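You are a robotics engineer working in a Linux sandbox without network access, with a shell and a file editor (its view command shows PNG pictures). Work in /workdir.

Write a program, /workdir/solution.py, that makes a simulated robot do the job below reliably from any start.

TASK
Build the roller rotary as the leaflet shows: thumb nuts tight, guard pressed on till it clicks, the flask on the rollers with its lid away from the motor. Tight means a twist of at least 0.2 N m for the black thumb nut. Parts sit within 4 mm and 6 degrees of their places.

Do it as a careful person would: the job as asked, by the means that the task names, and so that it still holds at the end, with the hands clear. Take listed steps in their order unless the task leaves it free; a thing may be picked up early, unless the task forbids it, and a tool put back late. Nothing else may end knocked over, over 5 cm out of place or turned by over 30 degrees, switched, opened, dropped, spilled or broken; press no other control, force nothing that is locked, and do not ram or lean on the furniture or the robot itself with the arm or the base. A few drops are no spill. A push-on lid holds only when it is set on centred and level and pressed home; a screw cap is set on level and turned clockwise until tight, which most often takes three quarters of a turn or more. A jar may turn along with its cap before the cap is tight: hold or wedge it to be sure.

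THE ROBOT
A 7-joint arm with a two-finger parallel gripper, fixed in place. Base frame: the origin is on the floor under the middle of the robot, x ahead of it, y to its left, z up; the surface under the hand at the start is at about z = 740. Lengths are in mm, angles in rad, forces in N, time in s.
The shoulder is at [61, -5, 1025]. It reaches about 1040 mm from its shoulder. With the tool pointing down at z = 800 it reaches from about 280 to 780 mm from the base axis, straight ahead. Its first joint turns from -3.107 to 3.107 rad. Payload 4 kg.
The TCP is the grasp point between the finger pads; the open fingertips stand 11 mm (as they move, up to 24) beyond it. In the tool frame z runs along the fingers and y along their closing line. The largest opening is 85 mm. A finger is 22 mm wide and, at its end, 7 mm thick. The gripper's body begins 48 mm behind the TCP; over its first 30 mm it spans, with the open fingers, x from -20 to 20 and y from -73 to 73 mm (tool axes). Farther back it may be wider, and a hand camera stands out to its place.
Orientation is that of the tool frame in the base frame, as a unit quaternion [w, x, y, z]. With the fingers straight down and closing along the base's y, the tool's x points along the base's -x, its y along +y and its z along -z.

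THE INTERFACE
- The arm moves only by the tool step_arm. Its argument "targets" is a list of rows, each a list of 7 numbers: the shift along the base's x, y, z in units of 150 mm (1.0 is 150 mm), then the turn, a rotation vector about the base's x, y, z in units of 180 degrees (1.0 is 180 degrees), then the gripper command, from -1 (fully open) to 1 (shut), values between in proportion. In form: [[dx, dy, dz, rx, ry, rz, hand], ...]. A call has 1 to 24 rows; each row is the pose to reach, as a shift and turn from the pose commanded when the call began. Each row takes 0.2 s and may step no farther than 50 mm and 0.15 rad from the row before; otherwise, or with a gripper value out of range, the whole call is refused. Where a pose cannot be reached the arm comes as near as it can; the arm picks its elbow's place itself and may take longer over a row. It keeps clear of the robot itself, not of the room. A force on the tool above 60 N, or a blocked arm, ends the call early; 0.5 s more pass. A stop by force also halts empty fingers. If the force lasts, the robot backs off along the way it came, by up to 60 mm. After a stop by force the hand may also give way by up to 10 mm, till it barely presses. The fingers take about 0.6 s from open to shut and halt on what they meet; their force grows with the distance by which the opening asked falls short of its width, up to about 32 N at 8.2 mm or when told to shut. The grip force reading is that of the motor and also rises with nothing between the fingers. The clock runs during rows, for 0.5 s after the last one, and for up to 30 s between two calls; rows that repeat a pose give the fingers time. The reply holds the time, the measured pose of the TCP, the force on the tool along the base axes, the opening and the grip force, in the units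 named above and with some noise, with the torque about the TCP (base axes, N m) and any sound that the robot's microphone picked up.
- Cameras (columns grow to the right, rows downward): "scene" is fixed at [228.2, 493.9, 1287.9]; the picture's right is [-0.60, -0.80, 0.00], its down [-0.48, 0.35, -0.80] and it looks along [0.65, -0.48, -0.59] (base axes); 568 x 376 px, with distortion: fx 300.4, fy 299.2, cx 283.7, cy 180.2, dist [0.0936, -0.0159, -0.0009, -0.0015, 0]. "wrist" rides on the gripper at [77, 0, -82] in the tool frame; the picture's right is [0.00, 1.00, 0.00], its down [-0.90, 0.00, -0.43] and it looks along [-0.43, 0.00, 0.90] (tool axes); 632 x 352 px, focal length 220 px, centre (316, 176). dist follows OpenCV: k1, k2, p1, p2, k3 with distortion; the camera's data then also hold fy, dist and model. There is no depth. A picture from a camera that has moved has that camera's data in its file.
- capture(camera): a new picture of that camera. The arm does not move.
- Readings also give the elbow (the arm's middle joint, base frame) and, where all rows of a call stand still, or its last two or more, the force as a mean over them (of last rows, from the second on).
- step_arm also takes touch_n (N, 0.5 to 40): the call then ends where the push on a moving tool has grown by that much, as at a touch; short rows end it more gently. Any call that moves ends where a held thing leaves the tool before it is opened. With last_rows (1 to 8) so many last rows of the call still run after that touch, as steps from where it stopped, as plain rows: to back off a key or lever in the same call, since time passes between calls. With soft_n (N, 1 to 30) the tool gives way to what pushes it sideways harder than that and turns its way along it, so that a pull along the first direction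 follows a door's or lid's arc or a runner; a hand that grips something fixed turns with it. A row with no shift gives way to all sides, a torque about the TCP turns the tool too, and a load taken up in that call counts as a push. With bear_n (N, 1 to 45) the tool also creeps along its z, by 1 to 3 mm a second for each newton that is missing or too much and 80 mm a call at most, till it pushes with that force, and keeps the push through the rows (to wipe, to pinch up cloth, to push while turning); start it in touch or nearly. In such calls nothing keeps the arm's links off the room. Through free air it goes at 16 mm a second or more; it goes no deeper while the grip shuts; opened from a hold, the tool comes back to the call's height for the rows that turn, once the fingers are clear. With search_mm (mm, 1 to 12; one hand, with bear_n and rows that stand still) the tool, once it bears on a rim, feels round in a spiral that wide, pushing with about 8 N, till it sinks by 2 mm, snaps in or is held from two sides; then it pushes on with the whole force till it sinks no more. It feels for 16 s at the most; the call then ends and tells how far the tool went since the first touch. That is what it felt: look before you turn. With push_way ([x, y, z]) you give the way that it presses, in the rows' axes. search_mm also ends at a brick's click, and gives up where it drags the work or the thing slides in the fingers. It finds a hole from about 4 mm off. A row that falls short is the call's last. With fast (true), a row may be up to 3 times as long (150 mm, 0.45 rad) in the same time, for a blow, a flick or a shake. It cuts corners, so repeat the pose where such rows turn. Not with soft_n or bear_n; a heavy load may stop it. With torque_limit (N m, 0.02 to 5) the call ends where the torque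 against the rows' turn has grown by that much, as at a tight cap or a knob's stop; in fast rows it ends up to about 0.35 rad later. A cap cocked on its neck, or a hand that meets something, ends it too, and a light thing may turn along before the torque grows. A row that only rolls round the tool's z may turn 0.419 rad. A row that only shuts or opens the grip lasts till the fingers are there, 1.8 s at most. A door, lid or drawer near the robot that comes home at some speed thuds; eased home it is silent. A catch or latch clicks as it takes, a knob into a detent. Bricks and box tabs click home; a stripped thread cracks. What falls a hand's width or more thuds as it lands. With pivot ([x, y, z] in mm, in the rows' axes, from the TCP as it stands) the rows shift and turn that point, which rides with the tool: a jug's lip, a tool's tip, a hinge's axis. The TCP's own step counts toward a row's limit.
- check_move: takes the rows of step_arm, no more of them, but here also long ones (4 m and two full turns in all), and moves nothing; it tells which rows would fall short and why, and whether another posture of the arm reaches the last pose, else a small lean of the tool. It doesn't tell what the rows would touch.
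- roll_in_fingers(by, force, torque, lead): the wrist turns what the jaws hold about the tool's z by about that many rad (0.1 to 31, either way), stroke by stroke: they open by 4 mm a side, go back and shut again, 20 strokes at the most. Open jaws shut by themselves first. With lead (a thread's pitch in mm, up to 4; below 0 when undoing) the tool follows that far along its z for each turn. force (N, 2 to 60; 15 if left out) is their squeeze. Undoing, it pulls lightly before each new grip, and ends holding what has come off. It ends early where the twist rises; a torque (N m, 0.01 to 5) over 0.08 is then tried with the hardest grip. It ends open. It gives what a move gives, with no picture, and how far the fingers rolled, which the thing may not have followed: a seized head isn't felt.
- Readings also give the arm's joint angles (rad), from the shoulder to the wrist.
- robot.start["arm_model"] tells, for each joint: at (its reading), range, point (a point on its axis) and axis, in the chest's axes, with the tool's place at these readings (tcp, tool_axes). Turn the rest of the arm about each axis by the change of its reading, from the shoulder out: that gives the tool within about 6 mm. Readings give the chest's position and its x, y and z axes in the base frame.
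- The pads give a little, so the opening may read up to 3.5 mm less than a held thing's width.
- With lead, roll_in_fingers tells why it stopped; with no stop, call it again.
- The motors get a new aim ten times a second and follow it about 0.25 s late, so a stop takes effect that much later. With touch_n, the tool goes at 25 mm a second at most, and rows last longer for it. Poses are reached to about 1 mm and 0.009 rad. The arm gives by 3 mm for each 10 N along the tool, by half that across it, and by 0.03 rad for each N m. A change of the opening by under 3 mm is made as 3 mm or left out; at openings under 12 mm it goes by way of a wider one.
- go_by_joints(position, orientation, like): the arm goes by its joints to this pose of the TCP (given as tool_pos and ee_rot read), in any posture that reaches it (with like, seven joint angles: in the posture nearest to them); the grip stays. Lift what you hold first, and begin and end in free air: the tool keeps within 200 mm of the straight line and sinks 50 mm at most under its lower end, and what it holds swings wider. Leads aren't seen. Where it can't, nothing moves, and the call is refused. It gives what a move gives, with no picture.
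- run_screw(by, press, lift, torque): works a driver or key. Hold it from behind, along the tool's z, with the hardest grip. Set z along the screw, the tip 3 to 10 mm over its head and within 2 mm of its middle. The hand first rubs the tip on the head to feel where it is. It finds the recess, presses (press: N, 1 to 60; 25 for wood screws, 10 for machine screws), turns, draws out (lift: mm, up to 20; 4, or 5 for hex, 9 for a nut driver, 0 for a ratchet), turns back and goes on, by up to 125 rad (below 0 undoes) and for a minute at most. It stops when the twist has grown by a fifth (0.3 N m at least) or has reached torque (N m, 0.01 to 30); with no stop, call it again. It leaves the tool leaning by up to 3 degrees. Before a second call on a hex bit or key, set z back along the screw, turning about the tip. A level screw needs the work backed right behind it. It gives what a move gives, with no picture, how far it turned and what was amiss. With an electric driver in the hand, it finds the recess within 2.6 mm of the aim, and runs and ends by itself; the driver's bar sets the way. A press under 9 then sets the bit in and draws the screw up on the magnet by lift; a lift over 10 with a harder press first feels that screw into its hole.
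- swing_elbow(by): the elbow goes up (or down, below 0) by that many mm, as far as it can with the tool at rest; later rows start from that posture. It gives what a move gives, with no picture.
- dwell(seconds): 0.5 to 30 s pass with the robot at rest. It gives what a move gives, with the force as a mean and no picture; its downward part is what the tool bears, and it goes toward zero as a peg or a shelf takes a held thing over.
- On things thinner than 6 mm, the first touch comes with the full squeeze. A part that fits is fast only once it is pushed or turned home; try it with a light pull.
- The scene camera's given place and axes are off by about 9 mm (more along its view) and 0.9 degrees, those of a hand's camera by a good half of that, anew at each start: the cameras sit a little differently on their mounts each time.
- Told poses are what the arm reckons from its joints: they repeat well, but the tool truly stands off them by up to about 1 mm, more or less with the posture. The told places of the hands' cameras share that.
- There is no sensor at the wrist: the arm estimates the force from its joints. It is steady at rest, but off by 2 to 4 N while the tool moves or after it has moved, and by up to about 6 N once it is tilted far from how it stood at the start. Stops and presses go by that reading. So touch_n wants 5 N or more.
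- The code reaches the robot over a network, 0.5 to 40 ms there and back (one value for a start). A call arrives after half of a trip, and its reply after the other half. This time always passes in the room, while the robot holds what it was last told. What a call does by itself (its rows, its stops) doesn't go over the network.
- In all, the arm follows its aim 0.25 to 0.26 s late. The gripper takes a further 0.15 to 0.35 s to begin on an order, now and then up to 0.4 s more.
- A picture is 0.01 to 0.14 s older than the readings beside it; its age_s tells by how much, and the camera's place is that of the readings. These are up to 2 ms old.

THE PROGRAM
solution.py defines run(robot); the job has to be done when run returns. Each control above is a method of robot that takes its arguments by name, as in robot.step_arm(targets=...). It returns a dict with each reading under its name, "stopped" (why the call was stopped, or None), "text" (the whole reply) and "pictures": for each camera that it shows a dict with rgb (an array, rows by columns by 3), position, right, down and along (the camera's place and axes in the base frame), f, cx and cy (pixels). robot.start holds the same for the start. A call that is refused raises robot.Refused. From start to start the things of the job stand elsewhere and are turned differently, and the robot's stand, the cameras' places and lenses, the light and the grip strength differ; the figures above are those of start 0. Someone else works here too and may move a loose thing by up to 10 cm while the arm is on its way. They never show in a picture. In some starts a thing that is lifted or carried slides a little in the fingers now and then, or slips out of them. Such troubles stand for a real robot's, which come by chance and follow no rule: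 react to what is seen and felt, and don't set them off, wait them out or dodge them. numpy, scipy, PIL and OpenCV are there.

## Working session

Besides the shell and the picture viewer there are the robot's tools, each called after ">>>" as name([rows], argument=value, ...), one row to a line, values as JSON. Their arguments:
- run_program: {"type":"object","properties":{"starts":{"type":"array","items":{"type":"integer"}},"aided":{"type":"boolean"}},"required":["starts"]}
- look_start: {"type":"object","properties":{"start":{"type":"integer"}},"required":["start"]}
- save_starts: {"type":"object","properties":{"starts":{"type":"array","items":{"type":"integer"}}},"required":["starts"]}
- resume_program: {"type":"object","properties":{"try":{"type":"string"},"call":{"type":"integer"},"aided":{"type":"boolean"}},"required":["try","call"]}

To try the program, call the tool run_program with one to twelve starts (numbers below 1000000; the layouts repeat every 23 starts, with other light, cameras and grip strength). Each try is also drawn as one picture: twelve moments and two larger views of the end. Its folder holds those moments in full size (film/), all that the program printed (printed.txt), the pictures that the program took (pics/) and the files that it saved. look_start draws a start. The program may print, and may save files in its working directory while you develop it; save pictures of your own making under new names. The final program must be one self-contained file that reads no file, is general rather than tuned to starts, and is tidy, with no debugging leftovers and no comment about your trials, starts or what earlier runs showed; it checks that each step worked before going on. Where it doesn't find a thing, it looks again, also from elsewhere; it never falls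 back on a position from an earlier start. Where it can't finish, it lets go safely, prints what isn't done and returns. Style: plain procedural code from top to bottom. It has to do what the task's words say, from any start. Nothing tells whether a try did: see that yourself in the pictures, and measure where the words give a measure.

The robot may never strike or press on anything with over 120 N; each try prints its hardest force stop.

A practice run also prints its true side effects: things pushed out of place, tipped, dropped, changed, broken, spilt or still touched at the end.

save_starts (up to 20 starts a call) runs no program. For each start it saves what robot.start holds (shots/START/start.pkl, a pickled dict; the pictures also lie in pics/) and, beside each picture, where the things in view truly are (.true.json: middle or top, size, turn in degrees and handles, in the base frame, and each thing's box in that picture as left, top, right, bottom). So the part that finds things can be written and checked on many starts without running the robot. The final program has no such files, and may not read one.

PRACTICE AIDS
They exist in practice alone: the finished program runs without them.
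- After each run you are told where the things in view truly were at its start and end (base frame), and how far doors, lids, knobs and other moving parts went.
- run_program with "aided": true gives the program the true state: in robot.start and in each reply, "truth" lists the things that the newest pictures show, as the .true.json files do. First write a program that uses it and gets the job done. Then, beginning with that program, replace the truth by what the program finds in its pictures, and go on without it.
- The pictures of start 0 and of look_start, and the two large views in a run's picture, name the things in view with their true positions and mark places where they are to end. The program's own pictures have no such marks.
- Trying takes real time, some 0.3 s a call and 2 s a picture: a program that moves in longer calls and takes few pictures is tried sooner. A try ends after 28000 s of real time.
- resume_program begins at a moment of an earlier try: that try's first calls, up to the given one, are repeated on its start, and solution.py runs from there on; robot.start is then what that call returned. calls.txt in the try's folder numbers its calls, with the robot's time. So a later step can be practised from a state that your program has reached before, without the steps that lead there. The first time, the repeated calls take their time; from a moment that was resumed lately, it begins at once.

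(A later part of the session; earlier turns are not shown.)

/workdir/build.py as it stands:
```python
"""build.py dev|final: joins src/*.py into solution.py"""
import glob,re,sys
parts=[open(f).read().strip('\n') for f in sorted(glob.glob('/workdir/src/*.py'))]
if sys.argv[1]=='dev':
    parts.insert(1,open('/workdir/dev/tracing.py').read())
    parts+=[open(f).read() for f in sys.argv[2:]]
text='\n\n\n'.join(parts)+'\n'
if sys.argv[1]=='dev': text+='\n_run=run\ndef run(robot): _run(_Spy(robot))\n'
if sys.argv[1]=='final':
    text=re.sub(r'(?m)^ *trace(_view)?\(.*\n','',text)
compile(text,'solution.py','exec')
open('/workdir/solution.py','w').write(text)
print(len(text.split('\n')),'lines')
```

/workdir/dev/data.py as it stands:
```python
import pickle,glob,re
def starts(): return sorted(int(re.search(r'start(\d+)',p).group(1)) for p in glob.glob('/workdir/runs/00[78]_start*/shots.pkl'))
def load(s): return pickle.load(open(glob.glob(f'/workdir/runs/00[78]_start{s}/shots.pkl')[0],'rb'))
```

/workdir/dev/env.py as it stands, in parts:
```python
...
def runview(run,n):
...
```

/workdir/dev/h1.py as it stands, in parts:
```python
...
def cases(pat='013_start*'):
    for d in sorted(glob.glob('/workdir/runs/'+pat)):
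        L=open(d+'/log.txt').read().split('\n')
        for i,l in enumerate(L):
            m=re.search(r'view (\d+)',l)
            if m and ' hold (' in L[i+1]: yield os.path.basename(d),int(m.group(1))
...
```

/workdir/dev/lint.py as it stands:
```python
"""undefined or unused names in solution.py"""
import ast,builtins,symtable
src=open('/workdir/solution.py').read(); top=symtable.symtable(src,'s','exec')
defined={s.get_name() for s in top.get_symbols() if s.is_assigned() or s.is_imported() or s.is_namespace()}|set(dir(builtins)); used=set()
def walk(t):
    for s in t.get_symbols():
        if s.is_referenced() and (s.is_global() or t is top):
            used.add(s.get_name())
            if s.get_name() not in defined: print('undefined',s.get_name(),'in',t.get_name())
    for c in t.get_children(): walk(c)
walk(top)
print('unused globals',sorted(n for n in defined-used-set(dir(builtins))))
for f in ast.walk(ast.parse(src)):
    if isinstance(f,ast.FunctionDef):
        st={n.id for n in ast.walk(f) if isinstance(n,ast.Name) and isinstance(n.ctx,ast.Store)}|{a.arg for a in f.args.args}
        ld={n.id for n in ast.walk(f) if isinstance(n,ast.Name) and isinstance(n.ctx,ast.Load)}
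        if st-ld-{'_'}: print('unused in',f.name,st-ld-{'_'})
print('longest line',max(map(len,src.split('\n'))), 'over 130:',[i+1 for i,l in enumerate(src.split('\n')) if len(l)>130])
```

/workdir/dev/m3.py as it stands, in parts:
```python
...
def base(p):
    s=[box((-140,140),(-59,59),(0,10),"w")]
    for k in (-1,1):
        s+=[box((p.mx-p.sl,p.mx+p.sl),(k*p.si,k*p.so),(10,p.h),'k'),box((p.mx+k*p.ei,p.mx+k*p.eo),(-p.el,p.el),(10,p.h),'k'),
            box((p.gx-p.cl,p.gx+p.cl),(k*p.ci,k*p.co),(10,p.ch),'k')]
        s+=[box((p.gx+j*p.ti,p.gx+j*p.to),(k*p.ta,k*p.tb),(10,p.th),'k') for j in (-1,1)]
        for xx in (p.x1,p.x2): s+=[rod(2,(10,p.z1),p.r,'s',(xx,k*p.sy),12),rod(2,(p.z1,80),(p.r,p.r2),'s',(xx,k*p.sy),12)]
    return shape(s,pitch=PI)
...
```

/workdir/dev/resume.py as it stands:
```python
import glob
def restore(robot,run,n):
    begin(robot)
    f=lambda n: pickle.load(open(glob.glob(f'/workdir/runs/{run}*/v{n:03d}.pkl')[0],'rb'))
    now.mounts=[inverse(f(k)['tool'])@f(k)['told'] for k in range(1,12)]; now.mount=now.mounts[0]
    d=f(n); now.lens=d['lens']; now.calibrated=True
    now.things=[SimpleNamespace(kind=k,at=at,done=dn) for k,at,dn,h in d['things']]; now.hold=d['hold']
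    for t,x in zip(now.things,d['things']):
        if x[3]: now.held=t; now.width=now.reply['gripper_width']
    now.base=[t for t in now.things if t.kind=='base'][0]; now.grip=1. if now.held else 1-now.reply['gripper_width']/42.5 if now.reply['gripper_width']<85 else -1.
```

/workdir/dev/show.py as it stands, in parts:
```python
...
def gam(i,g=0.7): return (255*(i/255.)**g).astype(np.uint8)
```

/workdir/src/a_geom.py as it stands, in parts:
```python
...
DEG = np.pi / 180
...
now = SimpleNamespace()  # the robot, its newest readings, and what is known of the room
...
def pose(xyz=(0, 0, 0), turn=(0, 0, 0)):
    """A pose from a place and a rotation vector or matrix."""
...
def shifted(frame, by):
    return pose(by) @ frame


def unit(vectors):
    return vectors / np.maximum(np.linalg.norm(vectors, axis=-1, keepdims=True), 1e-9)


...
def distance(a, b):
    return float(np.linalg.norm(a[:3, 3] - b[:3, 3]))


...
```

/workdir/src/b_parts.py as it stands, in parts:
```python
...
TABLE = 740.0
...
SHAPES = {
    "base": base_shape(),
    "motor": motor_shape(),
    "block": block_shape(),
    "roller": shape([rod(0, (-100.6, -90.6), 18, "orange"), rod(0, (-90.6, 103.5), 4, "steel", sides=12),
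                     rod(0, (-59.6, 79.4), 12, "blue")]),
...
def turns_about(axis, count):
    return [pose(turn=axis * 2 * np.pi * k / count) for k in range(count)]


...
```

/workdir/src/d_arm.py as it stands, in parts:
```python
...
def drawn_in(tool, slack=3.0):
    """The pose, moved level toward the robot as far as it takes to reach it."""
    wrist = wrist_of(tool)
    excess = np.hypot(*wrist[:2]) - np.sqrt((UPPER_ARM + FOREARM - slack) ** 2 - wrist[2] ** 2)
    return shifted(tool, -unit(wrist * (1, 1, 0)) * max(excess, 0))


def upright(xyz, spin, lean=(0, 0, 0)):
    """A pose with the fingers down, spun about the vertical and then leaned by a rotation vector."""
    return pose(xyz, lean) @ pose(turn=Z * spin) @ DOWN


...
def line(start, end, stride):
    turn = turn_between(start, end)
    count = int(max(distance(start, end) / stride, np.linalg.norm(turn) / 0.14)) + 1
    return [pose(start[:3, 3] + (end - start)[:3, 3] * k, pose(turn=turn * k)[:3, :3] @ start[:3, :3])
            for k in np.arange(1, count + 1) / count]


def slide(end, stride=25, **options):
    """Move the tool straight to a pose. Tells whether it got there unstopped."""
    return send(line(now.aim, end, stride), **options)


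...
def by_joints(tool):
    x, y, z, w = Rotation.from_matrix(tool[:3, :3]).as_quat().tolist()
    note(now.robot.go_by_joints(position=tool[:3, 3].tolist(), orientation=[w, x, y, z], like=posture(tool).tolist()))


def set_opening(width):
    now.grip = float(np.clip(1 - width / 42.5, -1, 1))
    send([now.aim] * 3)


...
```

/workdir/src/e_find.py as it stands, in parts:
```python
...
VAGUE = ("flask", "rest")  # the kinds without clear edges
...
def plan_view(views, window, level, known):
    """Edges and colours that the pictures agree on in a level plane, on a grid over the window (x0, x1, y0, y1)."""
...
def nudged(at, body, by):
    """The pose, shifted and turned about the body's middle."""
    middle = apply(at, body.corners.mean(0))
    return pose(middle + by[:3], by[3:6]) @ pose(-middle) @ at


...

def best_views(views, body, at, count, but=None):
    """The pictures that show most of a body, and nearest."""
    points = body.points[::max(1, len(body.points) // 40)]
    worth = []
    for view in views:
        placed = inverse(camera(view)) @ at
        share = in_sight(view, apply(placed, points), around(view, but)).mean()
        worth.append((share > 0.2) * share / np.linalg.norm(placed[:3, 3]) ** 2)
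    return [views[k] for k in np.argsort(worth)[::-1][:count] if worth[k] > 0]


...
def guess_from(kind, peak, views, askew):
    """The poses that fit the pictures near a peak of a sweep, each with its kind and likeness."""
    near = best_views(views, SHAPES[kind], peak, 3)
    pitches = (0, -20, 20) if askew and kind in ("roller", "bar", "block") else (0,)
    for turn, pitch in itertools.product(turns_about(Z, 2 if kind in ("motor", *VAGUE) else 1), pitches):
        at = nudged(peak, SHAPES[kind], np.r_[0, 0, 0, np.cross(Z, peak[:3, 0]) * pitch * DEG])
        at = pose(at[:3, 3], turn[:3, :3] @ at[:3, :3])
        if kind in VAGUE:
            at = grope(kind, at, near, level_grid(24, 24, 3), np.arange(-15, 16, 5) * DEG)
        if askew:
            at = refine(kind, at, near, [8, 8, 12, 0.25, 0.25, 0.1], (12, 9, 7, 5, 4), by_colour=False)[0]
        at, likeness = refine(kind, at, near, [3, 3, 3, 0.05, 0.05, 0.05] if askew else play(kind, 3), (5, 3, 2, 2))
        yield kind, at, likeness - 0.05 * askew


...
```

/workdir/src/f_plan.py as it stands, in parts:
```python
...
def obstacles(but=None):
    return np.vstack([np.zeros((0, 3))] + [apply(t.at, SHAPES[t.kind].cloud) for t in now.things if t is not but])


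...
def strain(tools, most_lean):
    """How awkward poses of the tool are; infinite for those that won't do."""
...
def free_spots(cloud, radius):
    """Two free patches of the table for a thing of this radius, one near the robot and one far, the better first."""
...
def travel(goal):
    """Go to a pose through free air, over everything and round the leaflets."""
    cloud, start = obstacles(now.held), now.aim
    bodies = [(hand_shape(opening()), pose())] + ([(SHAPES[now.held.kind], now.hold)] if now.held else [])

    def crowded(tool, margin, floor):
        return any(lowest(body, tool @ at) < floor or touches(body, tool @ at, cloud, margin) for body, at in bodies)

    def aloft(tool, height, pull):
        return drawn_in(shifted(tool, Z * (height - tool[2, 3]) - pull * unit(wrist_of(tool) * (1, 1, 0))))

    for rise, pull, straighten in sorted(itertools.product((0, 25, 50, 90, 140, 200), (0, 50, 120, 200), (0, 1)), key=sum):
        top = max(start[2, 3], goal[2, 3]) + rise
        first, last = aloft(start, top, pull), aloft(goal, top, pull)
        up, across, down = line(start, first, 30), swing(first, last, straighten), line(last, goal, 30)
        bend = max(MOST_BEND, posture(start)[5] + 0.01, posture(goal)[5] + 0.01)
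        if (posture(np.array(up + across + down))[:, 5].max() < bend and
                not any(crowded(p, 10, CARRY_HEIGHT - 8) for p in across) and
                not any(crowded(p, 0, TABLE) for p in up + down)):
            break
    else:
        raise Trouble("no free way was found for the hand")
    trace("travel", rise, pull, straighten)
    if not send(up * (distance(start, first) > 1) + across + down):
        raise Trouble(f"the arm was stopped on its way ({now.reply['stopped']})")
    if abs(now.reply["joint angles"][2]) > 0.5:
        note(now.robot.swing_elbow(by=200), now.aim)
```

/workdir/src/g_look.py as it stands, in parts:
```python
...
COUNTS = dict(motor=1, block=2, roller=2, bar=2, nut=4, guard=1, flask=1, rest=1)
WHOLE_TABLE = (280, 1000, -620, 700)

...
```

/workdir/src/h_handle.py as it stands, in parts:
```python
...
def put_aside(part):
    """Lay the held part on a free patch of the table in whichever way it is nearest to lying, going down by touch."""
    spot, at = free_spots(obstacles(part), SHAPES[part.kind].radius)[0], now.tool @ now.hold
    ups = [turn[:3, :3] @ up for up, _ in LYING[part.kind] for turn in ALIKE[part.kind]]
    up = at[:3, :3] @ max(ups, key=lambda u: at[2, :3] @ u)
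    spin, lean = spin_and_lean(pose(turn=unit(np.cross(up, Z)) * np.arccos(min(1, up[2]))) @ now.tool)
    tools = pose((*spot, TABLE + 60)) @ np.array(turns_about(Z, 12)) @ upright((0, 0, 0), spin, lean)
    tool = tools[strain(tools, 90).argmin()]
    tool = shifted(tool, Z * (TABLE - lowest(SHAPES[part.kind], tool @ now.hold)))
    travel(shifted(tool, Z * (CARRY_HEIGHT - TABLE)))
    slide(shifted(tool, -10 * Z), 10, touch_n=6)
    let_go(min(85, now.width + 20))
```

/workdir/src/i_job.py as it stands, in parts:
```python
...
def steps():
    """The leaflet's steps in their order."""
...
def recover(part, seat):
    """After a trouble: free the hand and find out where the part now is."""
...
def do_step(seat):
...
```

View /workdir/dev/a.png

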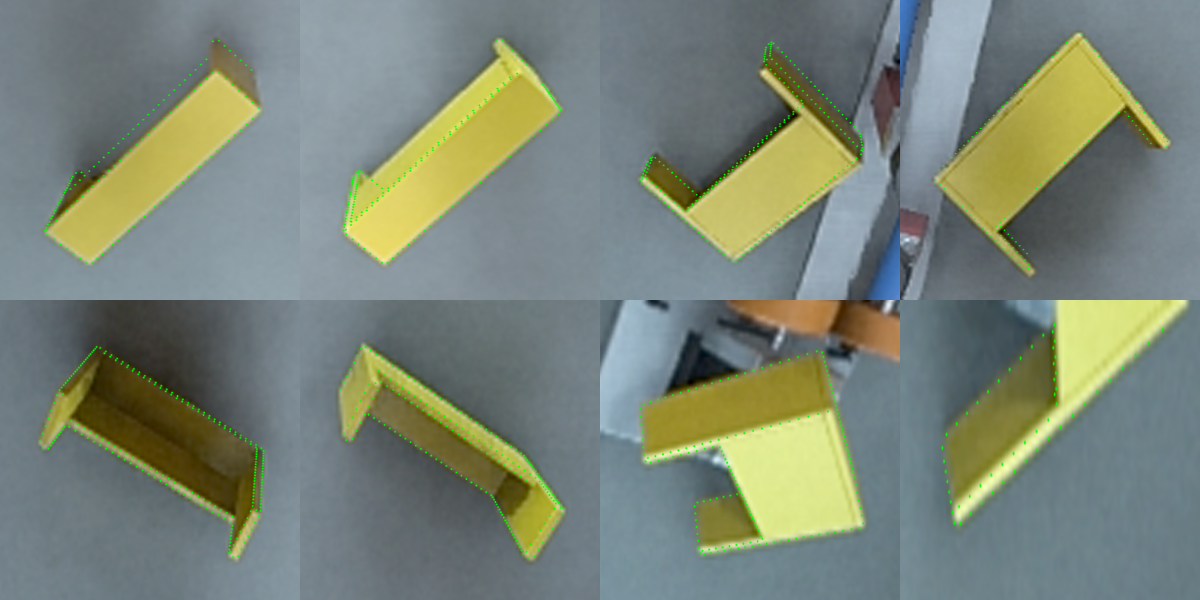

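```bash
cd /workdir && python - <<'E'
def sub(f,a,b):
    s=open('src/'+f).read(); assert s.count(a)==1,(f,a,s.count(a)); open('src/'+f,'w').write(s.replace(a,b))
sub('e_find.py','''    near = best_views(views, SHAPES[kind], peak, 3)
''','''    near = best_views(views, SHAPES[kind], peak, 3, least=0.55 if askew else 0.2)
''')
sub('e_find.py','''2 if kind in ("motor", *VAGUE) else 1), pitches):
        at = nudged(peak, SHAPES[kind], np.r_[0, 0, 0, np.cross(Z, peak[:3, 0]) * pitch * DEG])
        at = pose(at[:3, 3], turn[:3, :3] @ at[:3, :3])
''','''2 if kind in ("motor", "guard", *VAGUE) else 1), pitches):
        at = nudged(peak, SHAPES[kind], np.r_[0, 0, 0, np.cross(Z, peak[:3, 0]) * pitch * DEG]) @ turn
''')
sub('e_find.py','''def best_views(views, body, at, count, but=None):
    """The pictures that show most of a body, and nearest."""''','''def best_views(views, body, at, count, but=None, least=0.2):
    """The pictures that show most of a body, and nearest; each shows more than the least share of it."""''')
sub('e_find.py','(share > 0.2)','(share > least)')
sub('h_handle.py','''    spot, at = free_spots(obstacles(part), SHAPES[part.kind].radius)[0], now.tool @ now.hold
''','''    spots, at = free_spots(obstacles(part), SHAPES[part.kind].radius), now.tool @ now.hold
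''')
sub('h_handle.py','''    tools = pose((*spot, TABLE + 60)) @ np.array(turns_about(Z, 12)) @ upright((0, 0, 0), spin, lean)
    tool = tools[strain(tools, 90).argmin()]
''','''    lean = unit(lean) * min(np.linalg.norm(lean), 50 * DEG)
    tools = np.array([pose((*spot, TABLE + 60)) @ turn @ upright((0, 0, 0), spin, lean * share)
                      for spot in spots for share in (1, 0.5) for turn in turns_about(Z, 12)])
    tool = tools[(strain(tools, 56) + np.repeat([0, 3, 1, 4], 12)).argmin()]
''')
sub('d_arm.py','''def set_opening(width):''','''def unwind():
    """Where the arm has wound itself into an odd posture, raise the hand and bring the arm back by its joints."""
    angles = now.reply["joint angles"]
    if angles[5] < 0 or abs(angles[2]) > 1.5:
        slide(drawn_in(shifted(now.aim, Z * max(0, 1030 - now.aim[2, 3]))))
        by_joints(upright((480, now.tool[1, 3] / 2, 1060), np.pi))


def set_opening(width):''')
sub('f_plan.py','''    cloud, start = obstacles(now.held), now.aim
''','''    unwind()
    cloud, start = obstacles(now.held), now.aim
''')
E
cat > dev/q.py <<'E'
from env import *
ims=[]
for run in('020_start138','026_start177','020_start160'):
    V=[runview(run,n) for n in range(1,11)]; runview(run,20)
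    p=plan_view(V,(100,700,-750,850),TABLE,[])[...,2:]
    im=gam(np.ascontiguousarray(p.transpose(1,0,2)[::-1,::-1]).clip(0,255).astype(np.uint8),.7); im=cv2.resize(im,None,fx=2,fy=2)
    for x in(200,240,280): y=int((700-x)/1.5); cv2.line(im,(0,y),(60,y),(255,0,0)); cv2.putText(im,str(x),(62,y+4),0,.4,(255,0,0))
    ims.append(im[120:])
cv2.imwrite('a.png',np.vstack(ims)[...,::-1])
E
cd dev; python q.py
```

```text
(no output)
```

View /workdir/dev/a.png

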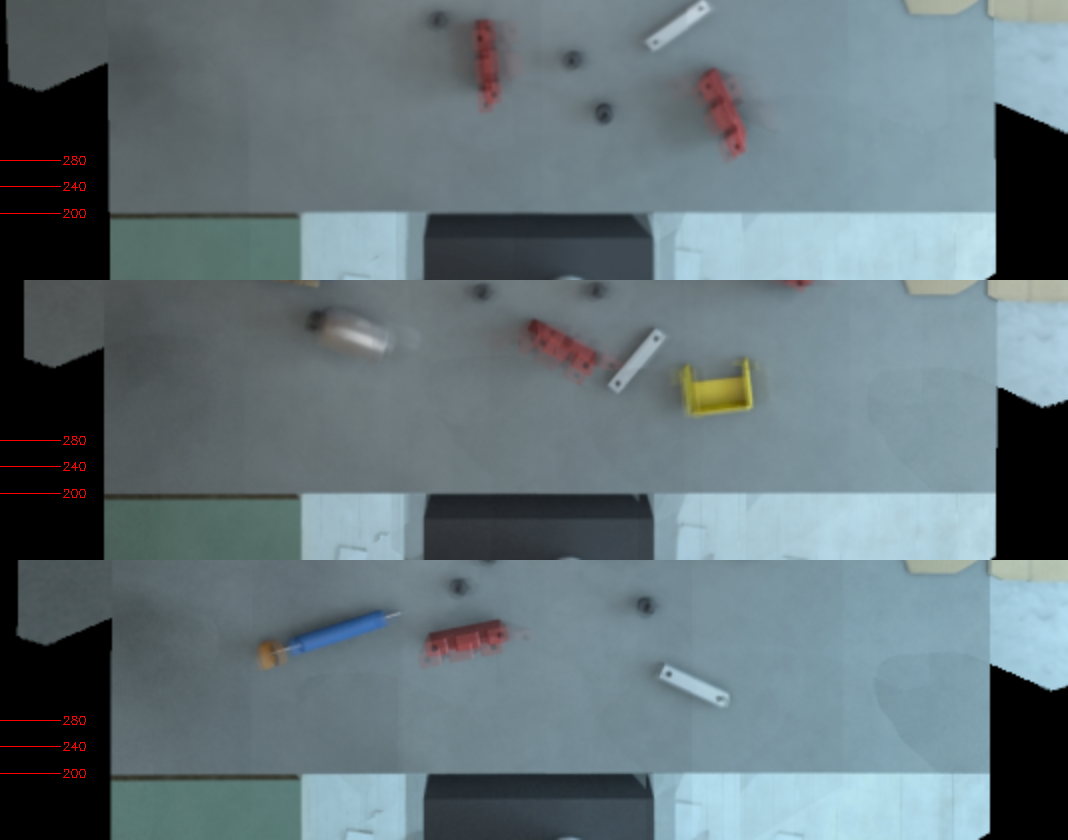

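```bash
cd /workdir && sed -i 's/WHOLE_TABLE = (280,/WHOLE_TABLE = (214,/' src/g_look.py && grep -e 'view 163 ' runs/026_start174/log.txt; grep -e 'view 129 ' runs/026_start165/log.txt
cat > dev/x.py <<'E'
def run(robot):
    t=robot.start['t']; cases={'174':(163,11,'guard'),'165':(129,11,'guard')}
    import re
    for s,(n,si,kind) in cases.items():
        tv=float(re.search(r'\[(\d+)\|\d+\] view %d call'%n,open(f'/workdir/runs/026_start{s}/log.txt').read())[1])
        if abs(tv-t)<3: break
    restore(robot,'026_start'+s,n)
    seat=steps()[si]; seat.part=min([t for t in now.things if t.kind==kind and not t.done],key=lambda t:distance(t.at,now.base.at))
    recover(seat.part,seat); seat.part=None
    do_step(seat)
E
python build.py dev dev/resume.py dev/x.py
```

```text
[1092|1005] view 163 call 613
[934|806] view 129 call 535
1689 lines
```

>>> resume_program(try="026_start174", call=612, aided=true)

```text
start 174: the program ran to its end; ended at 1221 s after 68 calls; force stops 0; side effects: none; picture: runs/027_start174/film.png
truly, at the start (base frame, mm): rotary base middle [606.0, 127.0, 780.0], turned -105.0 degrees; drive motor middle [721.0, -250.0, 761.0], turned 82.0 degrees; bearing block middle [538.0, -299.0, 765.0], turned 23.0 degrees; keeper bar middle [598.0, -227.0, 745.0], turned -1.0 degrees; bearing block middle [669.0, -113.0, 765.0], turned -47.0 degrees; keeper bar middle [355.0, -188.0, 745.0], turned 157.0 degrees; blue roller middle [559.0, 420.0, 765.0], turned -90.0 degrees; blue roller middle [348.0, 199.0, 755.0], turned 90.0 degrees; steel flask middle [821.0, 449.0, 767.0], turned -102.0 degrees; black thumb nut middle [627.0, 526.0, 750.0], turned 134.0 degrees; black thumb nut middle [467.0, -180.0, 750.0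], turned 104.0 degrees; black thumb nut middle [486.0, -107.0, 750.0], turned -78.0 degrees; black thumb nut middle [407.0, 159.0, 750.0], turned 87.0 degrees; wheel guard middle [367.0, -81.0, 751.0], turned 46.0 degrees; roller rest middle [628.0, 418.0, 749.0], turned -90.0 degrees
truly, at the end (base frame, mm): rotary base middle [606.0, 127.0, 780.0], turned -105.0 degrees; drive motor middle [632.0, 220.0, 773.0], turned -105.0 degrees; bearing block middle [618.0, 172.0, 777.0], turned -15.0 degrees; keeper bar middle [618.0, 173.0, 807.0], turned -15.0 degrees; bearing block middle [575.0, 14.0, 777.0], turned -15.0 degrees; keeper bar middle [575.0, 15.0, 807.0], turned 165.0 degrees; blue roller middle [620.0, 98.0, 793.0], turned -106.0 degrees; blue roller middle [579.0, 109.0, 793.0], turned -106.0 degrees; steel flask middle [821.0, 449.0, 767.0], turned -102.0 degrees; black thumb nut middle [627.0, 526.0, 750.0], turned 134.0 degrees; black thumb nut middle [660.0, 161.0, 829.0], turned 12.0 degrees; black thumb nut middle [577.0, 184.0, 829.0], turned 43.0 degrees; black thumb nut middle [522.0, 144.0, 753.0], turned 92.0 degrees; wheel guard middle [626.0, 199.0, 785.0], turned -105.0 degrees; rotary leaflet middle [844.0, 139.0, 873.0], turned -88.0 degrees; roller rest middle [627.0, 418.0, 749.0], turned -90.0 degrees
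truly, parts that move: brown gift box lid flap turns from 90 (shut) to 0 (open) degrees: 0 at the start, 0 to 0 on the way, 0 at the end; brown gift box left lid wing turns from 90 (shut) to 0 (open) degrees: 0 at the start, 0 to 0 on the way, 0 at the end
```

>>> resume_program(try="026_start165", call=534, aided=true)

```text
start 165: the program ran to its end; ended at 986 s after 37 calls; force stops 0; side effects: none; picture: runs/028_start165/film.png
truly, at the start (base frame, mm): rotary base middle [708.0, 164.0, 780.0], turned -104.0 degrees; drive motor middle [537.0, -256.0, 761.0], turned -110.0 degrees; bearing block middle [405.0, -143.0, 765.0], turned 142.0 degrees; keeper bar middle [604.0, -102.0, 745.0], turned -70.0 degrees; bearing block middle [514.0, 94.0, 765.0], turned -59.0 degrees; keeper bar middle [695.0, -224.0, 745.0], turned -91.0 degrees; blue roller middle [640.0, 505.0, 765.0], turned -99.0 degrees; blue roller middle [383.0, 294.0, 755.0], turned -89.0 degrees; steel flask middle [863.0, 475.0, 767.0], turned 151.0 degrees; black thumb nut middle [578.0, 242.0, 750.0], turned 101.0 degrees; black thumb nut middle [478.0, 301.0, 750.0], turned -74.0 degrees; black thumb nut middle [733.0, 353.0, 750.0], turned -118.0 degrees; black thumb nut middle [781.0, -34.0, 750.0], turned 47.0 degrees; wheel guard middle [388.0, 88.0, 751.0], turned 91.0 degrees
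truly, at the end (base frame, mm): rotary base middle [708.0, 164.0, 780.0], turned -104.0 degrees; drive motor middle [732.0, 259.0, 773.0], turned -104.0 degrees; bearing block middle [680.0, 51.0, 777.0], turned 166.0 degrees; keeper bar middle [719.0, 210.0, 807.0], turned -14.0 degrees; bearing block middle [720.0, 210.0, 777.0], turned -14.0 degrees; keeper bar middle [678.0, 51.0, 807.0], turned -14.0 degrees; blue roller middle [723.0, 135.0, 793.0], turned -104.0 degrees; blue roller middle [682.0, 146.0, 793.0], turned -104.0 degrees; steel flask middle [863.0, 475.0, 767.0], turned 151.0 degrees; black thumb nut middle [595.0, 451.0, 753.0], turned -73.0 degrees; black thumb nut middle [761.0, 199.0, 829.0], turned 123.0 degrees; black thumb nut middle [733.0, 353.0, 750.0], turned -118.0 degrees; black thumb nut middle [677.0, 220.0, 829.0], turned 42.0 degrees; wheel guard middle [726.0, 236.0, 785.0], turned -104.0 degrees; rotary leaflet middle [922.0, 138.0, 873.0], turned -93.0 degrees; roller rest middle [707.0, 492.0, 749.0], turned -99.0 degrees
truly, parts that move: brown gift box lid flap turns from 90 (shut) to 0 (open) degrees: 0 at the start, 0 to 0 on the way, 0 at the end; brown gift box left lid wing turns from 90 (shut) to 0 (open) degrees: 0 at the start, 0 to 0 on the way, 0 at the end; brown gift box left back ear turns from 90 (shut) to 0 (open) degrees: 0 at the start, 0 to 0 on the way, 0 at the end
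```

```bash
cd /workdir && for r in 027 028; do echo == $r; grep -v -e ' send ' -e ' travel ' -e ' view ' -e ' base \[' -e ' stock ' -e ' held ' -e ' follow ' -e ' press ' runs/${r}_*/log.txt | cut -c1-135 | head -14; done; grep ' send ' runs/027_*/log.txt | head -6 | sed 's/.* j\[/j[/'
```

```text
== 027
[1119|664] admit guard [366. 206. 806.] 0.82
[1119|668] route guard [366.15 205.94 805.63] stage [array([-119.3 ,  -39.25,   22.04]), array([-120.  ,   38.97,  -22.5 ])] 24 11
[1154|694] route guard [ 528.92 -217.33  751.46] stage [array([-120.12,  -39.14,   22.37]), array([-120.  ,   38.97,  -22.5 ])] 24 24
[1181|713] route guard [ 548.94 -181.77  739.81] direct [array([149.99,   0.12,  -0.33]), array([164.57,   0.  ,  -0.  ])] 42 34
[1204|733] insert guard (0, 0) short -1.80 [ 0.86 -0.24] ('TRUE', [0.6, 0.9, 85.8])
[1207|738] seated guard [0.49 0.74 0.98] 0.26 0.99 ('TRUE', [-0.1, -0.3, 0.8])
[1217|759] HEARD snap
[1221|763] seated guard [ 0.48  0.55 -0.61] 0.53 1.00 ('TRUE', [-0.3, 0.7, -0.2])
== 028
[944|559] admit guard [469. 180. 739.] 0.94
[944|560] route guard [469.01 180.32 739.48] direct [array([-133.27,   -3.64,    3.37]), array([-14.09,  -1.22,  -4.85])] 42 34
[968|580] insert guard (0, 0) short -2.00 [0.23 0.73] ('TRUE', [0.9, 1.3, 86.7])
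[971|584] seated guard [ 0.03 -0.1   0.78] 0.67 0.98 ('TRUE', [0.2, 0.0, 0.7])
[982|602] HEARD snap
[986|605] seated guard [-0.03 -0.26 -0.59] 0.51 0.98 ('TRUE', [0.2, 0.0, -0.3])
j[0.3, 0.3, -0.3, 1.5, -3.1, -1.4, 1.0]  
j[0.3, 0.3, -0.3, 1.5, -3.1, -1.4, 1.0]  
j[0.3, 0.3, -0.3, 1.5, -3.1, -1.4, 1.0]  
j[0.3, 0.4, -0.3, 1.6, 0.1, 1.2, 0.9]  
j[0.7, 0.3, 0.2, 1.7, -0.1, 1.2, -1.9]  
j[0.7, 0.3, 0.3, 1.7, -0.1, 1.2, -2.0]  
```

```bash
cd /workdir && ls && python build.py final && wc solution.py && python dev/lint.py
```

```text
build.py
dev
pics
runs
shots
solution.py
src
start0
1601 lines
 1600 10122 75723 solution.py
unused globals ['run']
longest line 125 over 130: []
```

```bash
cd /workdir && cat src/a_geom.py src/b_parts.py src/d_arm.py
```

```text
import functools
import itertools
from types import SimpleNamespace

import cv2
import numpy as np
from scipy.sparse.csgraph import dijkstra
from scipy.spatial import cKDTree
from scipy.spatial.transform import Rotation

X, Y, Z = np.eye(3)
DEG = np.pi / 180


class Trouble(Exception):
    """A step did not work out; the message tells what was seen or felt."""


now = SimpleNamespace()  # the robot, its newest readings, and what is known of the room


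# ---------------------------------------------------------------- poses (4 x 4, mm)

def pose(xyz=(0, 0, 0), turn=(0, 0, 0)):
    """A pose from a place and a rotation vector or matrix."""
    out = np.eye(4)
    turn = np.asarray(turn, float)
    out[:3, :3] = turn if turn.ndim == 2 else cv2.Rodrigues(turn)[0]
    out[:3, 3] = xyz
    return out


def inverse(frame):
    return pose(-frame[:3, :3].T @ frame[:3, 3], frame[:3, :3].T)


def apply(frame, points):
    return np.asarray(points, float) @ frame[:3, :3].T + frame[:3, 3]


def shifted(frame, by):
    return pose(by) @ frame


def unit(vectors):
    return vectors / np.maximum(np.linalg.norm(vectors, axis=-1, keepdims=True), 1e-9)


def turn_between(start, end):
    return Rotation.from_matrix(end[:3, :3] @ start[:3, :3].T).as_rotvec()


def distance(a, b):
    return float(np.linalg.norm(a[:3, 3] - b[:3, 3]))


def heading(frame):
    return float(np.arctan2(frame[1, 0], frame[0, 0]))


def wrap(angle):
    return (angle + np.pi) % (2 * np.pi) - np.pi


# ---------------------------------------------------------------- shapes made of convex solids

def loft(ring_a, ring_b, colour):
    """The convex solid between two rings of corners: its faces, and the edges between them."""
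    a, b = np.array(ring_a, float), np.array(ring_b, float)
    n = len(a)
    middle = (a.mean(0) + b.mean(0)) / 2
    faces = [np.array([a[i], a[(i + 1) % n], b[(i + 1) % n], b[i]]) for i in range(n)] + [a, b]
    normals = unit(np.array([np.cross(f[1] - f[0], f[2] - f[1]) for f in faces]))
    normals *= np.sign([m @ (f[0] - middle) for m, f in zip(normals, faces)])[:, None]
    planes = np.c_[normals, [-m @ f[0] for m, f in zip(normals, faces)]]
    edges = []
    for i in range(n):
        edges += [(a[i], b[i], i - 1 if i else n - 1, i), (a[i], a[(i + 1) % n], i, n), (b[i], b[(i + 1) % n], i, n + 1)]
    return SimpleNamespace(planes=planes, faces=faces, edges=edges, colour=colour, corners=np.vstack([a, b]))


def prism(axis, outline, low, high, colour):
    """An outline in the two other axes, drawn out along one axis."""
    return loft(*(np.insert(np.array(outline, float), axis, level, 1) for level in (low, high)), colour)


def box(xs, ys, zs, colour):
    return prism(2, [(xs[0], ys[0]), (xs[1], ys[0]), (xs[1], ys[1]), (xs[0], ys[1])], *zs, colour)


def rod(axis, span, radii, colour, at=(0, 0), sides=24):
    """A cylinder or cut cone along one axis."""
    angles = np.arange(sides) * 2 * np.pi / sides
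    circle = np.c_[np.cos(angles), np.sin(angles)] * (2 / (1 + np.cos(np.pi / sides)))
    rings = [np.insert(circle * r + at, axis, s, 1) for s, r in zip(span, np.broadcast_to(radii, 2))]
    return loft(*rings, colour)


def depth_in(solid, points):
    """How far points lie inside a solid; below 0 outside."""
    return -(points @ solid.planes[:, :3].T + solid.planes[:, 3]).max(1)


def hull(solids):
    """A body that is good for telling what it hides or touches."""
    corners = np.vstack([s.corners for s in solids])
    return SimpleNamespace(solids=solids, corners=corners, radius=np.linalg.norm(corners, axis=1).max(),
                           planes=np.vstack([s.planes for s in solids]),
                           firsts=np.cumsum([0] + [len(s.planes) for s in solids[:-1]]))


def shape(solids, holes=(), pitch=3.0):
    """Sample a body's edges and skin. A hole is (axis, place along it, centre, radius, side it opens to)."""
    edges, skin, colours = [], [], []
    for solid in solids:
        rows, patches = [], []
        for a, b, i, j in solid.edges:
            count = max(1, round(np.linalg.norm(b - a) / pitch))
            rest = np.r_[unit(b - a), solid.planes[i, :3], solid.planes[j, :3]]
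            rows += [np.r_[a + (b - a) * (k + 0.5) / count, rest] for k in range(count)]
        for face, plane in zip(solid.faces, solid.planes):
            if len(face) == 4:
                u, v = [(np.arange(n) + 0.5) / n for n in
                        (max(1, round(np.linalg.norm(face[k] - face[0]) / (1.5 * pitch))) for k in (1, 3))]
                u, v = [g.reshape(-1, 1) for g in np.meshgrid(u, v)]
                points = (face[0] * (1 - u) + face[1] * u) * (1 - v) + (face[3] * (1 - u) + face[2] * u) * v
            else:
                points = np.vstack([face.mean(0) + (face[::2] - face.mean(0)) * k for k in (0.45, 0.8)])
            patches.append(np.c_[points, np.tile(plane[:3], (len(points), 1))])
        rows, patches = np.array(rows), np.vstack(patches)
        for other in solids:
            if other is not solid:
                seam = -0.05 if other.colour == solid.colour else 0.05
                rows = rows[depth_in(other, rows[:, :3]) < seam]
                patches = patches[depth_in(other, patches[:, :3]) < -0.05]
        edges.append(rows)
        skin.append(patches)
        colours += [solid.colour] * len(patches)
    skin, colours = np.vstack(skin), np.array(colours)
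    for axis, level, centre, radius, side in holes:
        angles = np.arange(16) * np.pi / 8
        circle = np.c_[np.cos(angles), np.sin(angles)]
        normal = np.tile(np.eye(3)[axis] * side, (16, 1))
        edges.append(np.c_[np.insert(circle * radius + centre, axis, level, 1),
                           np.insert(circle[:, ::-1] * (-1, 1), axis, 0, 1), normal, normal * 0.5])
        keep = np.linalg.norm(skin[:, :3] - np.insert(np.array(centre, float), axis, level), axis=1) > radius + 1
        skin, colours = skin[keep], colours[keep]
    edges = np.vstack(edges)
    body = hull(solids)
    body.points, body.tangents, body.left, body.right = np.split(edges, 4, axis=1)
    body.crease = (body.left * body.right).sum(1) < 0.8
    body.skin, body.skin_normals, body.colours = skin[:, :3], skin[:, 3:], colours
    body.cloud = np.vstack([body.corners, body.points[::2], body.skin[::2]])
    return body


def hidden(points, eye, body, grow=-0.25):
    """Which points the body hides from the eye, all in the body's axes."""
    if not len(points):
        return np.zeros(0, bool)
    a = points @ body.planes[:, :3].T + body.planes[:, 3] - grow
    b = body.planes[:, :3] @ eye + body.planes[:, 3] - grow
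    cross = a / np.where(np.abs(a - b) < 1e-9, 1e-9, a - b)
    enter = np.maximum.reduceat(np.where(a > 0, np.where(b > 0, 2, cross), 0), body.firsts, axis=1)
    leave = np.minimum.reduceat(np.where((a <= 0) & (b > 0), cross, 1), body.firsts, axis=1)
    return (enter < leave).any(1)


def inside(points, body, margin=0.0):
    """Which points, in the body's axes, lie in the body or within the margin of it."""
    if not len(points):
        return np.zeros(0, bool)
    gaps = np.maximum.reduceat(points @ body.planes[:, :3].T + body.planes[:, 3], body.firsts, axis=1)
    return gaps.min(1) < margin
# ---------------------------------------------------------------- the parts

TABLE = 740.0
PLATE_TOP, STUD_TOP, STUD_XS, STUD_Y = 12.0, 80.4, (-47.4, 116.8), 43.0
POCKET_X, CLIP_X, ROLLER_Y, ROLLER_Z = -109.5, -74.4, 21.0, 53.0
BOTH = (-1, 1)


def base_shape():
    solids = [box((-140, 140), (-59, 59), (0, 11.4), "pale")]
    for s in BOTH:
        solids += [box((POCKET_X - 16, POCKET_X + 16), (s * 22, s * 25.3), (11.4, 20.8), "dark"),
                   box((POCKET_X + s * 20.7, POCKET_X + s * 23.7), (-14, 14), (11.4, 20.8), "dark"),
                   box((CLIP_X - 11, CLIP_X + 11), (s * 47.2, s * 50.4), (11.4, 19), "dark")]
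        solids += [box((CLIP_X + t * 12.1, CLIP_X + t * 14.3), (s * 41.6, s * 50.4), (11.4, 19.3), "dark") for t in BOTH]
        for x in STUD_XS:
            solids += [rod(2, (11.4, 77.4), 3.8, "steel", (x, s * STUD_Y), 12),
                       rod(2, (77.4, STUD_TOP), (3.8, 3), "steel", (x, s * STUD_Y), 12)]
    return shape(solids, pitch=4.0)


def block_shape():
    solids = [box((-54, 54), (-10, 10), (0, 36.6), "red"),
              prism(1, [(-16.4, 36.6), (16.4, 36.6), (16.4, 47), (13.5, 50), (-13.5, 50), (-16.4, 47)], -10, 10, "red")]
    solids += [prism(1, [(s * 25.6, 36.6), (s * 54, 36.6), (s * 54, 50), (s * 28.5, 50), (s * 25.6, 47)], -10, 10, "red")
               for s in BOTH]
    return shape(solids, [(2, z, (s * STUD_Y, 0), 4.4, side) for s in BOTH for z, side in ((0, -1), (50, 1))])


def motor_shape():
    core = [(-20.8, -17), (-17, -20.8), (17, -20.8), (20.8, -17), (20.8, 17), (17, 20.8), (-17, 20.8), (-20.8, 17)]
    return shape([box((s * 12.5, s * 19.5), (-20.7, 20.7), (-20.7, 20.7), "grey") for s in BOTH] +
                 [prism(0, core, -12.5, 12.5, "dark"), rod(0, (19.5, 31.6), 2.3, "steel", sides=8),
                  rod(0, (31.6, 43.7), 10.2, "brass")])


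@functools.cache
def hand_shape(opening):
    """The gripper, its camera and the wrist, in the tool's axes."""
    half, tip = opening / 2, fingertip(opening)
    solids = []
    for s in BOTH:
        links = [(half - 1, tip - 37), (half + 32, tip - 37), (76, -65), (76, -95), (5, -95), (min(half - 2, 12), -55)]
        solids += [box((-11, 11), (s * half, s * (half + 7.5)), (tip - 38, tip), "dark"),
                   box((-11, 11), (s * (half + 7.5), s * (half + 12)), (tip - 38, tip - 9), "dark"),
                   prism(0, [(s * y, z) for y, z in links], -20, 20, "dark")]
    solids += [box((-20, 20), (-40, 40), (-90, -48), "dark"), rod(2, (-360, -86), 45, "dark", sides=8),
               box((35, 103), (-15, 15), (-120, -73), "dark"), box((-63, -30), (-19, 19), (-118, -68), "dark"),
               box((30, 88), (-46, 46), (-170, -132), "dark")]
    return hull(solids)


def fingertip(opening):
    """How far the fingertips stand beyond the TCP."""
    return float(np.sqrt(57.15 ** 2 - (opening / 2 - 5.4) ** 2) - 32.7)


SHAPES = {
    "base": base_shape(),
    "motor": motor_shape(),
    "block": block_shape(),
    "roller": shape([rod(0, (-100.6, -90.6), 18, "orange"), rod(0, (-90.6, 103.5), 4, "steel", sides=12),
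                     rod(0, (-59.6, 79.4), 12, "blue")]),
    "bar": shape([box((-53.8, 53.8), (-9.9, 9.9), (-5, 5), "grey")],
                 [(2, 5 * side, (s * STUD_Y, 0), 4.4, side) for s in BOTH for side in BOTH]),
    "nut": shape([rod(2, (0, 8.8), 8, "dark"), rod(2, (8.8, 20.3), 13, "dark")],
                 [(2, 20.5, (0, 0), 3.9, 1), (2, 0, (0, 0), 3.9, -1)]),
    "guard": shape([box((-11, 11), (-45.8, 45.8), (63, 66), "yellow"), box((-11, -8.3), (-42, 42), (28, 63), "yellow")] +
                   [box((-11, 11), (s * 42, s * 45.8), (0.5, 63), "yellow") for s in BOTH]),
    "flask": shape([rod(0, (-54, -51), (24, 27), "steel"), rod(0, (-51, 27), 27, "steel"),
                    rod(0, (27, 35), (27, 22), "steel"), rod(0, (35, 39), (22, 14), "steel"),
                    rod(0, (39, 54), 14, "dark")]),
    "rest": shape([box((-55, 55), (-95, 95), (0, 5), "wood"), box((-41, -31), (-95, 95), (5, 14), "wood"),
                   box((19, 29), (-95, 95), (5, 14), "wood")], pitch=4.0),
    "leaflet": shape([prism(0, [(-96, 0), (96, 0), (58, 265), (56, 265)], -210, 210, "steel")], pitch=8.0),
}
SHAPES["rest"].cloud = shape([box((-55, 55), (-95, 95), (0, 5), "wood"), box((-41, 41), (-95, 95), (5, 18), "wood")]).cloud

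# The ways that each kind can lie: which of its axes is up, and how high its origin is then. It is laid out in the first.
LYING = {
    "motor": [(Z, 21), (X, 19.5)],
    "block": [(Z, 0), (Y, 10), (-Z, 50), (X, 54)],
    "roller": [(Z, 18)],
    "bar": [(Z, 5), (Y, 10)],
    "nut": [(Z, 0), (-Z, 20.5), (X, 13)],
    "guard": [(X, 11), (Z, 0), (-X, 11), (-Z, 66), (Y, 46)],
    "flask": [(Z, 30), (X, 54)],
    "rest": [(Z, 0)],
}


def lying_pose(up, height):
    turn = X * np.pi if up[2] < 0 else np.cross(up, Z) * np.pi / 2
    return pose((0, 0, height), turn)


def turns_about(axis, count):
    return [pose(turn=axis * 2 * np.pi * k / count) for k in range(count)]


# The turns that leave each kind looking and working the same.
ALIKE = {
    "motor": turns_about(X, 4),
    "block": turns_about(Z, 2),
    "roller": turns_about(X, 72),
    "bar": turns_about(Z, 2) + turns_about(X, 2)[1:] + turns_about(Y, 2)[1:],
    "nut": turns_about(Z, 24),
    "guard": [pose()],
    "flask": turns_about(X, 72),
}
AXES = {"roller": X, "flask": X, "nut": Z}  # of the round kinds

# Pinches: the point between the pads, the closing line, the width there, how far the fingertips may pass the point,
# and, where given, how far the point lies off the middle of the pads.
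PINCHES = {
    "motor": [((0, 0, 0), Y, 41.5, (6, 1))],
    "block": [((0, 0, 40), Y, 20, (5, 1)), ((0, 0, 25), Z, 50, (5, 1)), ((35, 0, 25), Z, 50, (3,)),
              ((35, 0, 30), Y, 20, (5,)), ((0, 0, 14), Y, 20, (3,))],
    "roller": [((5, 0, 0), Y, 24, (5, 3))],
    "bar": [((0, 0, 0), Y, 20, (2, 0.5, -1)), ((28, 0, 0), Y, 20, (0.5,))],
    "nut": [((0, 0, 14.5), Y, 26, (5, 2))] + [((0, 0, 13), Y, 26, (1,), s * 5) for s in BOTH],
    "guard": [((0, 0, 63), X, 22, (2.5,))] + [((0, s * 44, z), Y, 4, (3, -1)) for s in BOTH for z in (24, 32, 50, 14)],
    "flask": [((-8, 0, 0), Y, 54, (9, 5)), ((17, 0, 0), Y, 54, (6, 3, 1)), ((-36, 0, 0), Y, 54, (6, 3, 1)),
              ((23, 0, 0), Y, 54, (4, 2))],
}
# ---------------------------------------------------------------- the arm

SHOULDER, UPPER_ARM, FOREARM, HAND_LENGTH = np.array([60.0, 0.0, 1024.8]), 420.8, 314.3, 309.5
MOST_BEND = 1.98  # of the wrist
DOWN = pose(turn=Y * np.pi)


def wrist_of(tools):
    return tools[..., :3, 3] - HAND_LENGTH * tools[..., :3, 2] - SHOULDER


def posture(tools):
    """The joint angles, with the elbow up, for one pose of the tool or an array of them."""
    wrist = wrist_of(tools)
    span = np.linalg.norm(wrist, axis=-1)
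    first = np.arctan2(wrist[..., 1], wrist[..., 0])
    elbow = np.arccos(np.clip((span ** 2 - UPPER_ARM ** 2 - FOREARM ** 2) / (2 * UPPER_ARM * FOREARM), -1, 1))
    second = np.arccos(wrist[..., 2] / span) - np.arctan2(FOREARM * np.sin(elbow), UPPER_ARM + FOREARM * np.cos(elbow))
    c, s, cp, sp = (f(a)[..., None] for a in (first, second + elbow) for f in (np.cos, np.sin))
    x, y, up = (tools[..., k, :3] for k in range(3))
    ahead, left = c * x + s * y, c * y - s * x
    across, along = cp * ahead - sp * up, sp * ahead + cp * up
    return np.stack([first, second, 0 * first, elbow, -np.arctan2(left[..., 2], across[..., 2]),
                     np.arccos(np.clip(along[..., 2], -1, 1)), -np.arctan2(-along[..., 1], along[..., 0])], -1)


def in_reach(tools, slack=3.0):
    wrist, angles = wrist_of(tools), np.abs(posture(tools))
    span = np.linalg.norm(wrist, axis=-1)
    return ((265 < span) & (span < UPPER_ARM + FOREARM - slack) & (wrist[..., 0] > 120) & (angles[..., 4] < 1.4) &
            (0.2 < angles[..., 5]) & (angles[..., 6] < 2.6))


def drawn_in(tool, slack=3.0):
    """The pose, moved level toward the robot as far as it takes to reach it."""
    wrist = wrist_of(tool)
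    excess = np.hypot(*wrist[:2]) - np.sqrt((UPPER_ARM + FOREARM - slack) ** 2 - wrist[2] ** 2)
    return shifted(tool, -unit(wrist * (1, 1, 0)) * max(excess, 0))


def upright(xyz, spin, lean=(0, 0, 0)):
    """A pose with the fingers down, spun about the vertical and then leaned by a rotation vector."""
    return pose(xyz, lean) @ pose(turn=Z * spin) @ DOWN


def spin_and_lean(tool):
    axis = np.cross(-Z, tool[:3, 2])
    lean = unit(axis) * np.arctan2(np.linalg.norm(axis), -tool[2, 2])
    return heading(pose(turn=-lean) @ tool @ DOWN), lean


def note(reply, aim=None):
    """Keep the newest readings, and the pose last commanded where that is known."""
    w, x, y, z = reply["ee_rot"]
    now.reply, now.tool = reply, pose(reply["tool_pos"], Rotation.from_quat([x, y, z, w]).as_matrix())
    now.aim = now.tool if aim is None or reply["stopped"] else aim
    now.heard += reply.get("heard") or ""
    return reply


def send(poses, **options):
    """Run the tool through poses. Tells whether it got to the end unstopped."""
    poses = [p for a, b in zip([now.aim, *poses], poses) for p in line(a, b, 48)]
    while poses:
        batch, poses = poses[:24], poses[24:]
        rows = [[*map(float, (p[:3, 3] - now.aim[:3, 3]) / 150), *map(float, turn_between(now.aim, p) / np.pi), now.grip]
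                for p in batch]
        note(now.robot.step_arm(targets=rows, **options), batch[-1])
        trace("send", len(batch), options, (now.tool - batch[-1])[:3, 3], turn_between(batch[-1], now.tool) * 1000, readings())
        if now.reply["stopped"]:
            return False
        if distance(now.tool, now.aim) > 15 and np.linalg.norm(now.reply["force"]) < 20:
            now.aim = now.tool
            return False
    return True


def line(start, end, stride):
    turn = turn_between(start, end)
    count = int(max(distance(start, end) / stride, np.linalg.norm(turn) / 0.14)) + 1
    return [pose(start[:3, 3] + (end - start)[:3, 3] * k, pose(turn=turn * k)[:3, :3] @ start[:3, :3])
            for k in np.arange(1, count + 1) / count]


def slide(end, stride=25, **options):
    """Move the tool straight to a pose. Tells whether it got there unstopped."""
    return send(line(now.aim, end, stride), **options)


def swing(start, end, straighten):
    """Poses from start to end that spin the hand the way round that its last joint allows; it may straighten up between."""
    (spin_a, lean_a), (spin_b, lean_b) = spin_and_lean(start), spin_and_lean(end)
    a, b = np.array(now.reply["joint angles"]), posture(end)
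    expected = b[0] + b[4] + b[6] - (a[0] + a[4] + a[6] - a[2] * np.cos(a[1]))
    spin = expected + wrap(spin_b - spin_a - expected)
    pace = 4 if straighten else 1
    tilt = pace * max(np.linalg.norm(lean_a), np.linalg.norm(lean_b)) if straighten else np.linalg.norm(lean_b - lean_a)
    count = int(max(distance(start, end) / 40, (abs(spin) + tilt) / 0.13)) + 1
    return [drawn_in(upright(start[:3, 3] + (end - start)[:3, 3] * k, spin_a + spin * k,
                             lean_a * max(0, 1 - pace * k) + lean_b * max(0, 1 - pace * (1 - k))))
            for k in np.arange(1, count + 1) / count]


def by_joints(tool):
    x, y, z, w = Rotation.from_matrix(tool[:3, :3]).as_quat().tolist()
    note(now.robot.go_by_joints(position=tool[:3, 3].tolist(), orientation=[w, x, y, z], like=posture(tool).tolist()))


def unwind():
    """Where the arm has wound itself into an odd posture, raise the hand and bring the arm back by its joints."""
    angles = now.reply["joint angles"]
    if angles[5] < 0 or abs(angles[2]) > 1.5:
        slide(drawn_in(shifted(now.aim, Z * max(0, 1030 - now.aim[2, 3]))))
        by_joints(upright((480, now.tool[1, 3] / 2, 1060), np.pi))


def set_opening(width):
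    now.grip = float(np.clip(1 - width / 42.5, -1, 1))
    send([now.aim] * 3)


def opening():
    return round(float(np.clip(now.reply["gripper_width"], 0, 85)))
```

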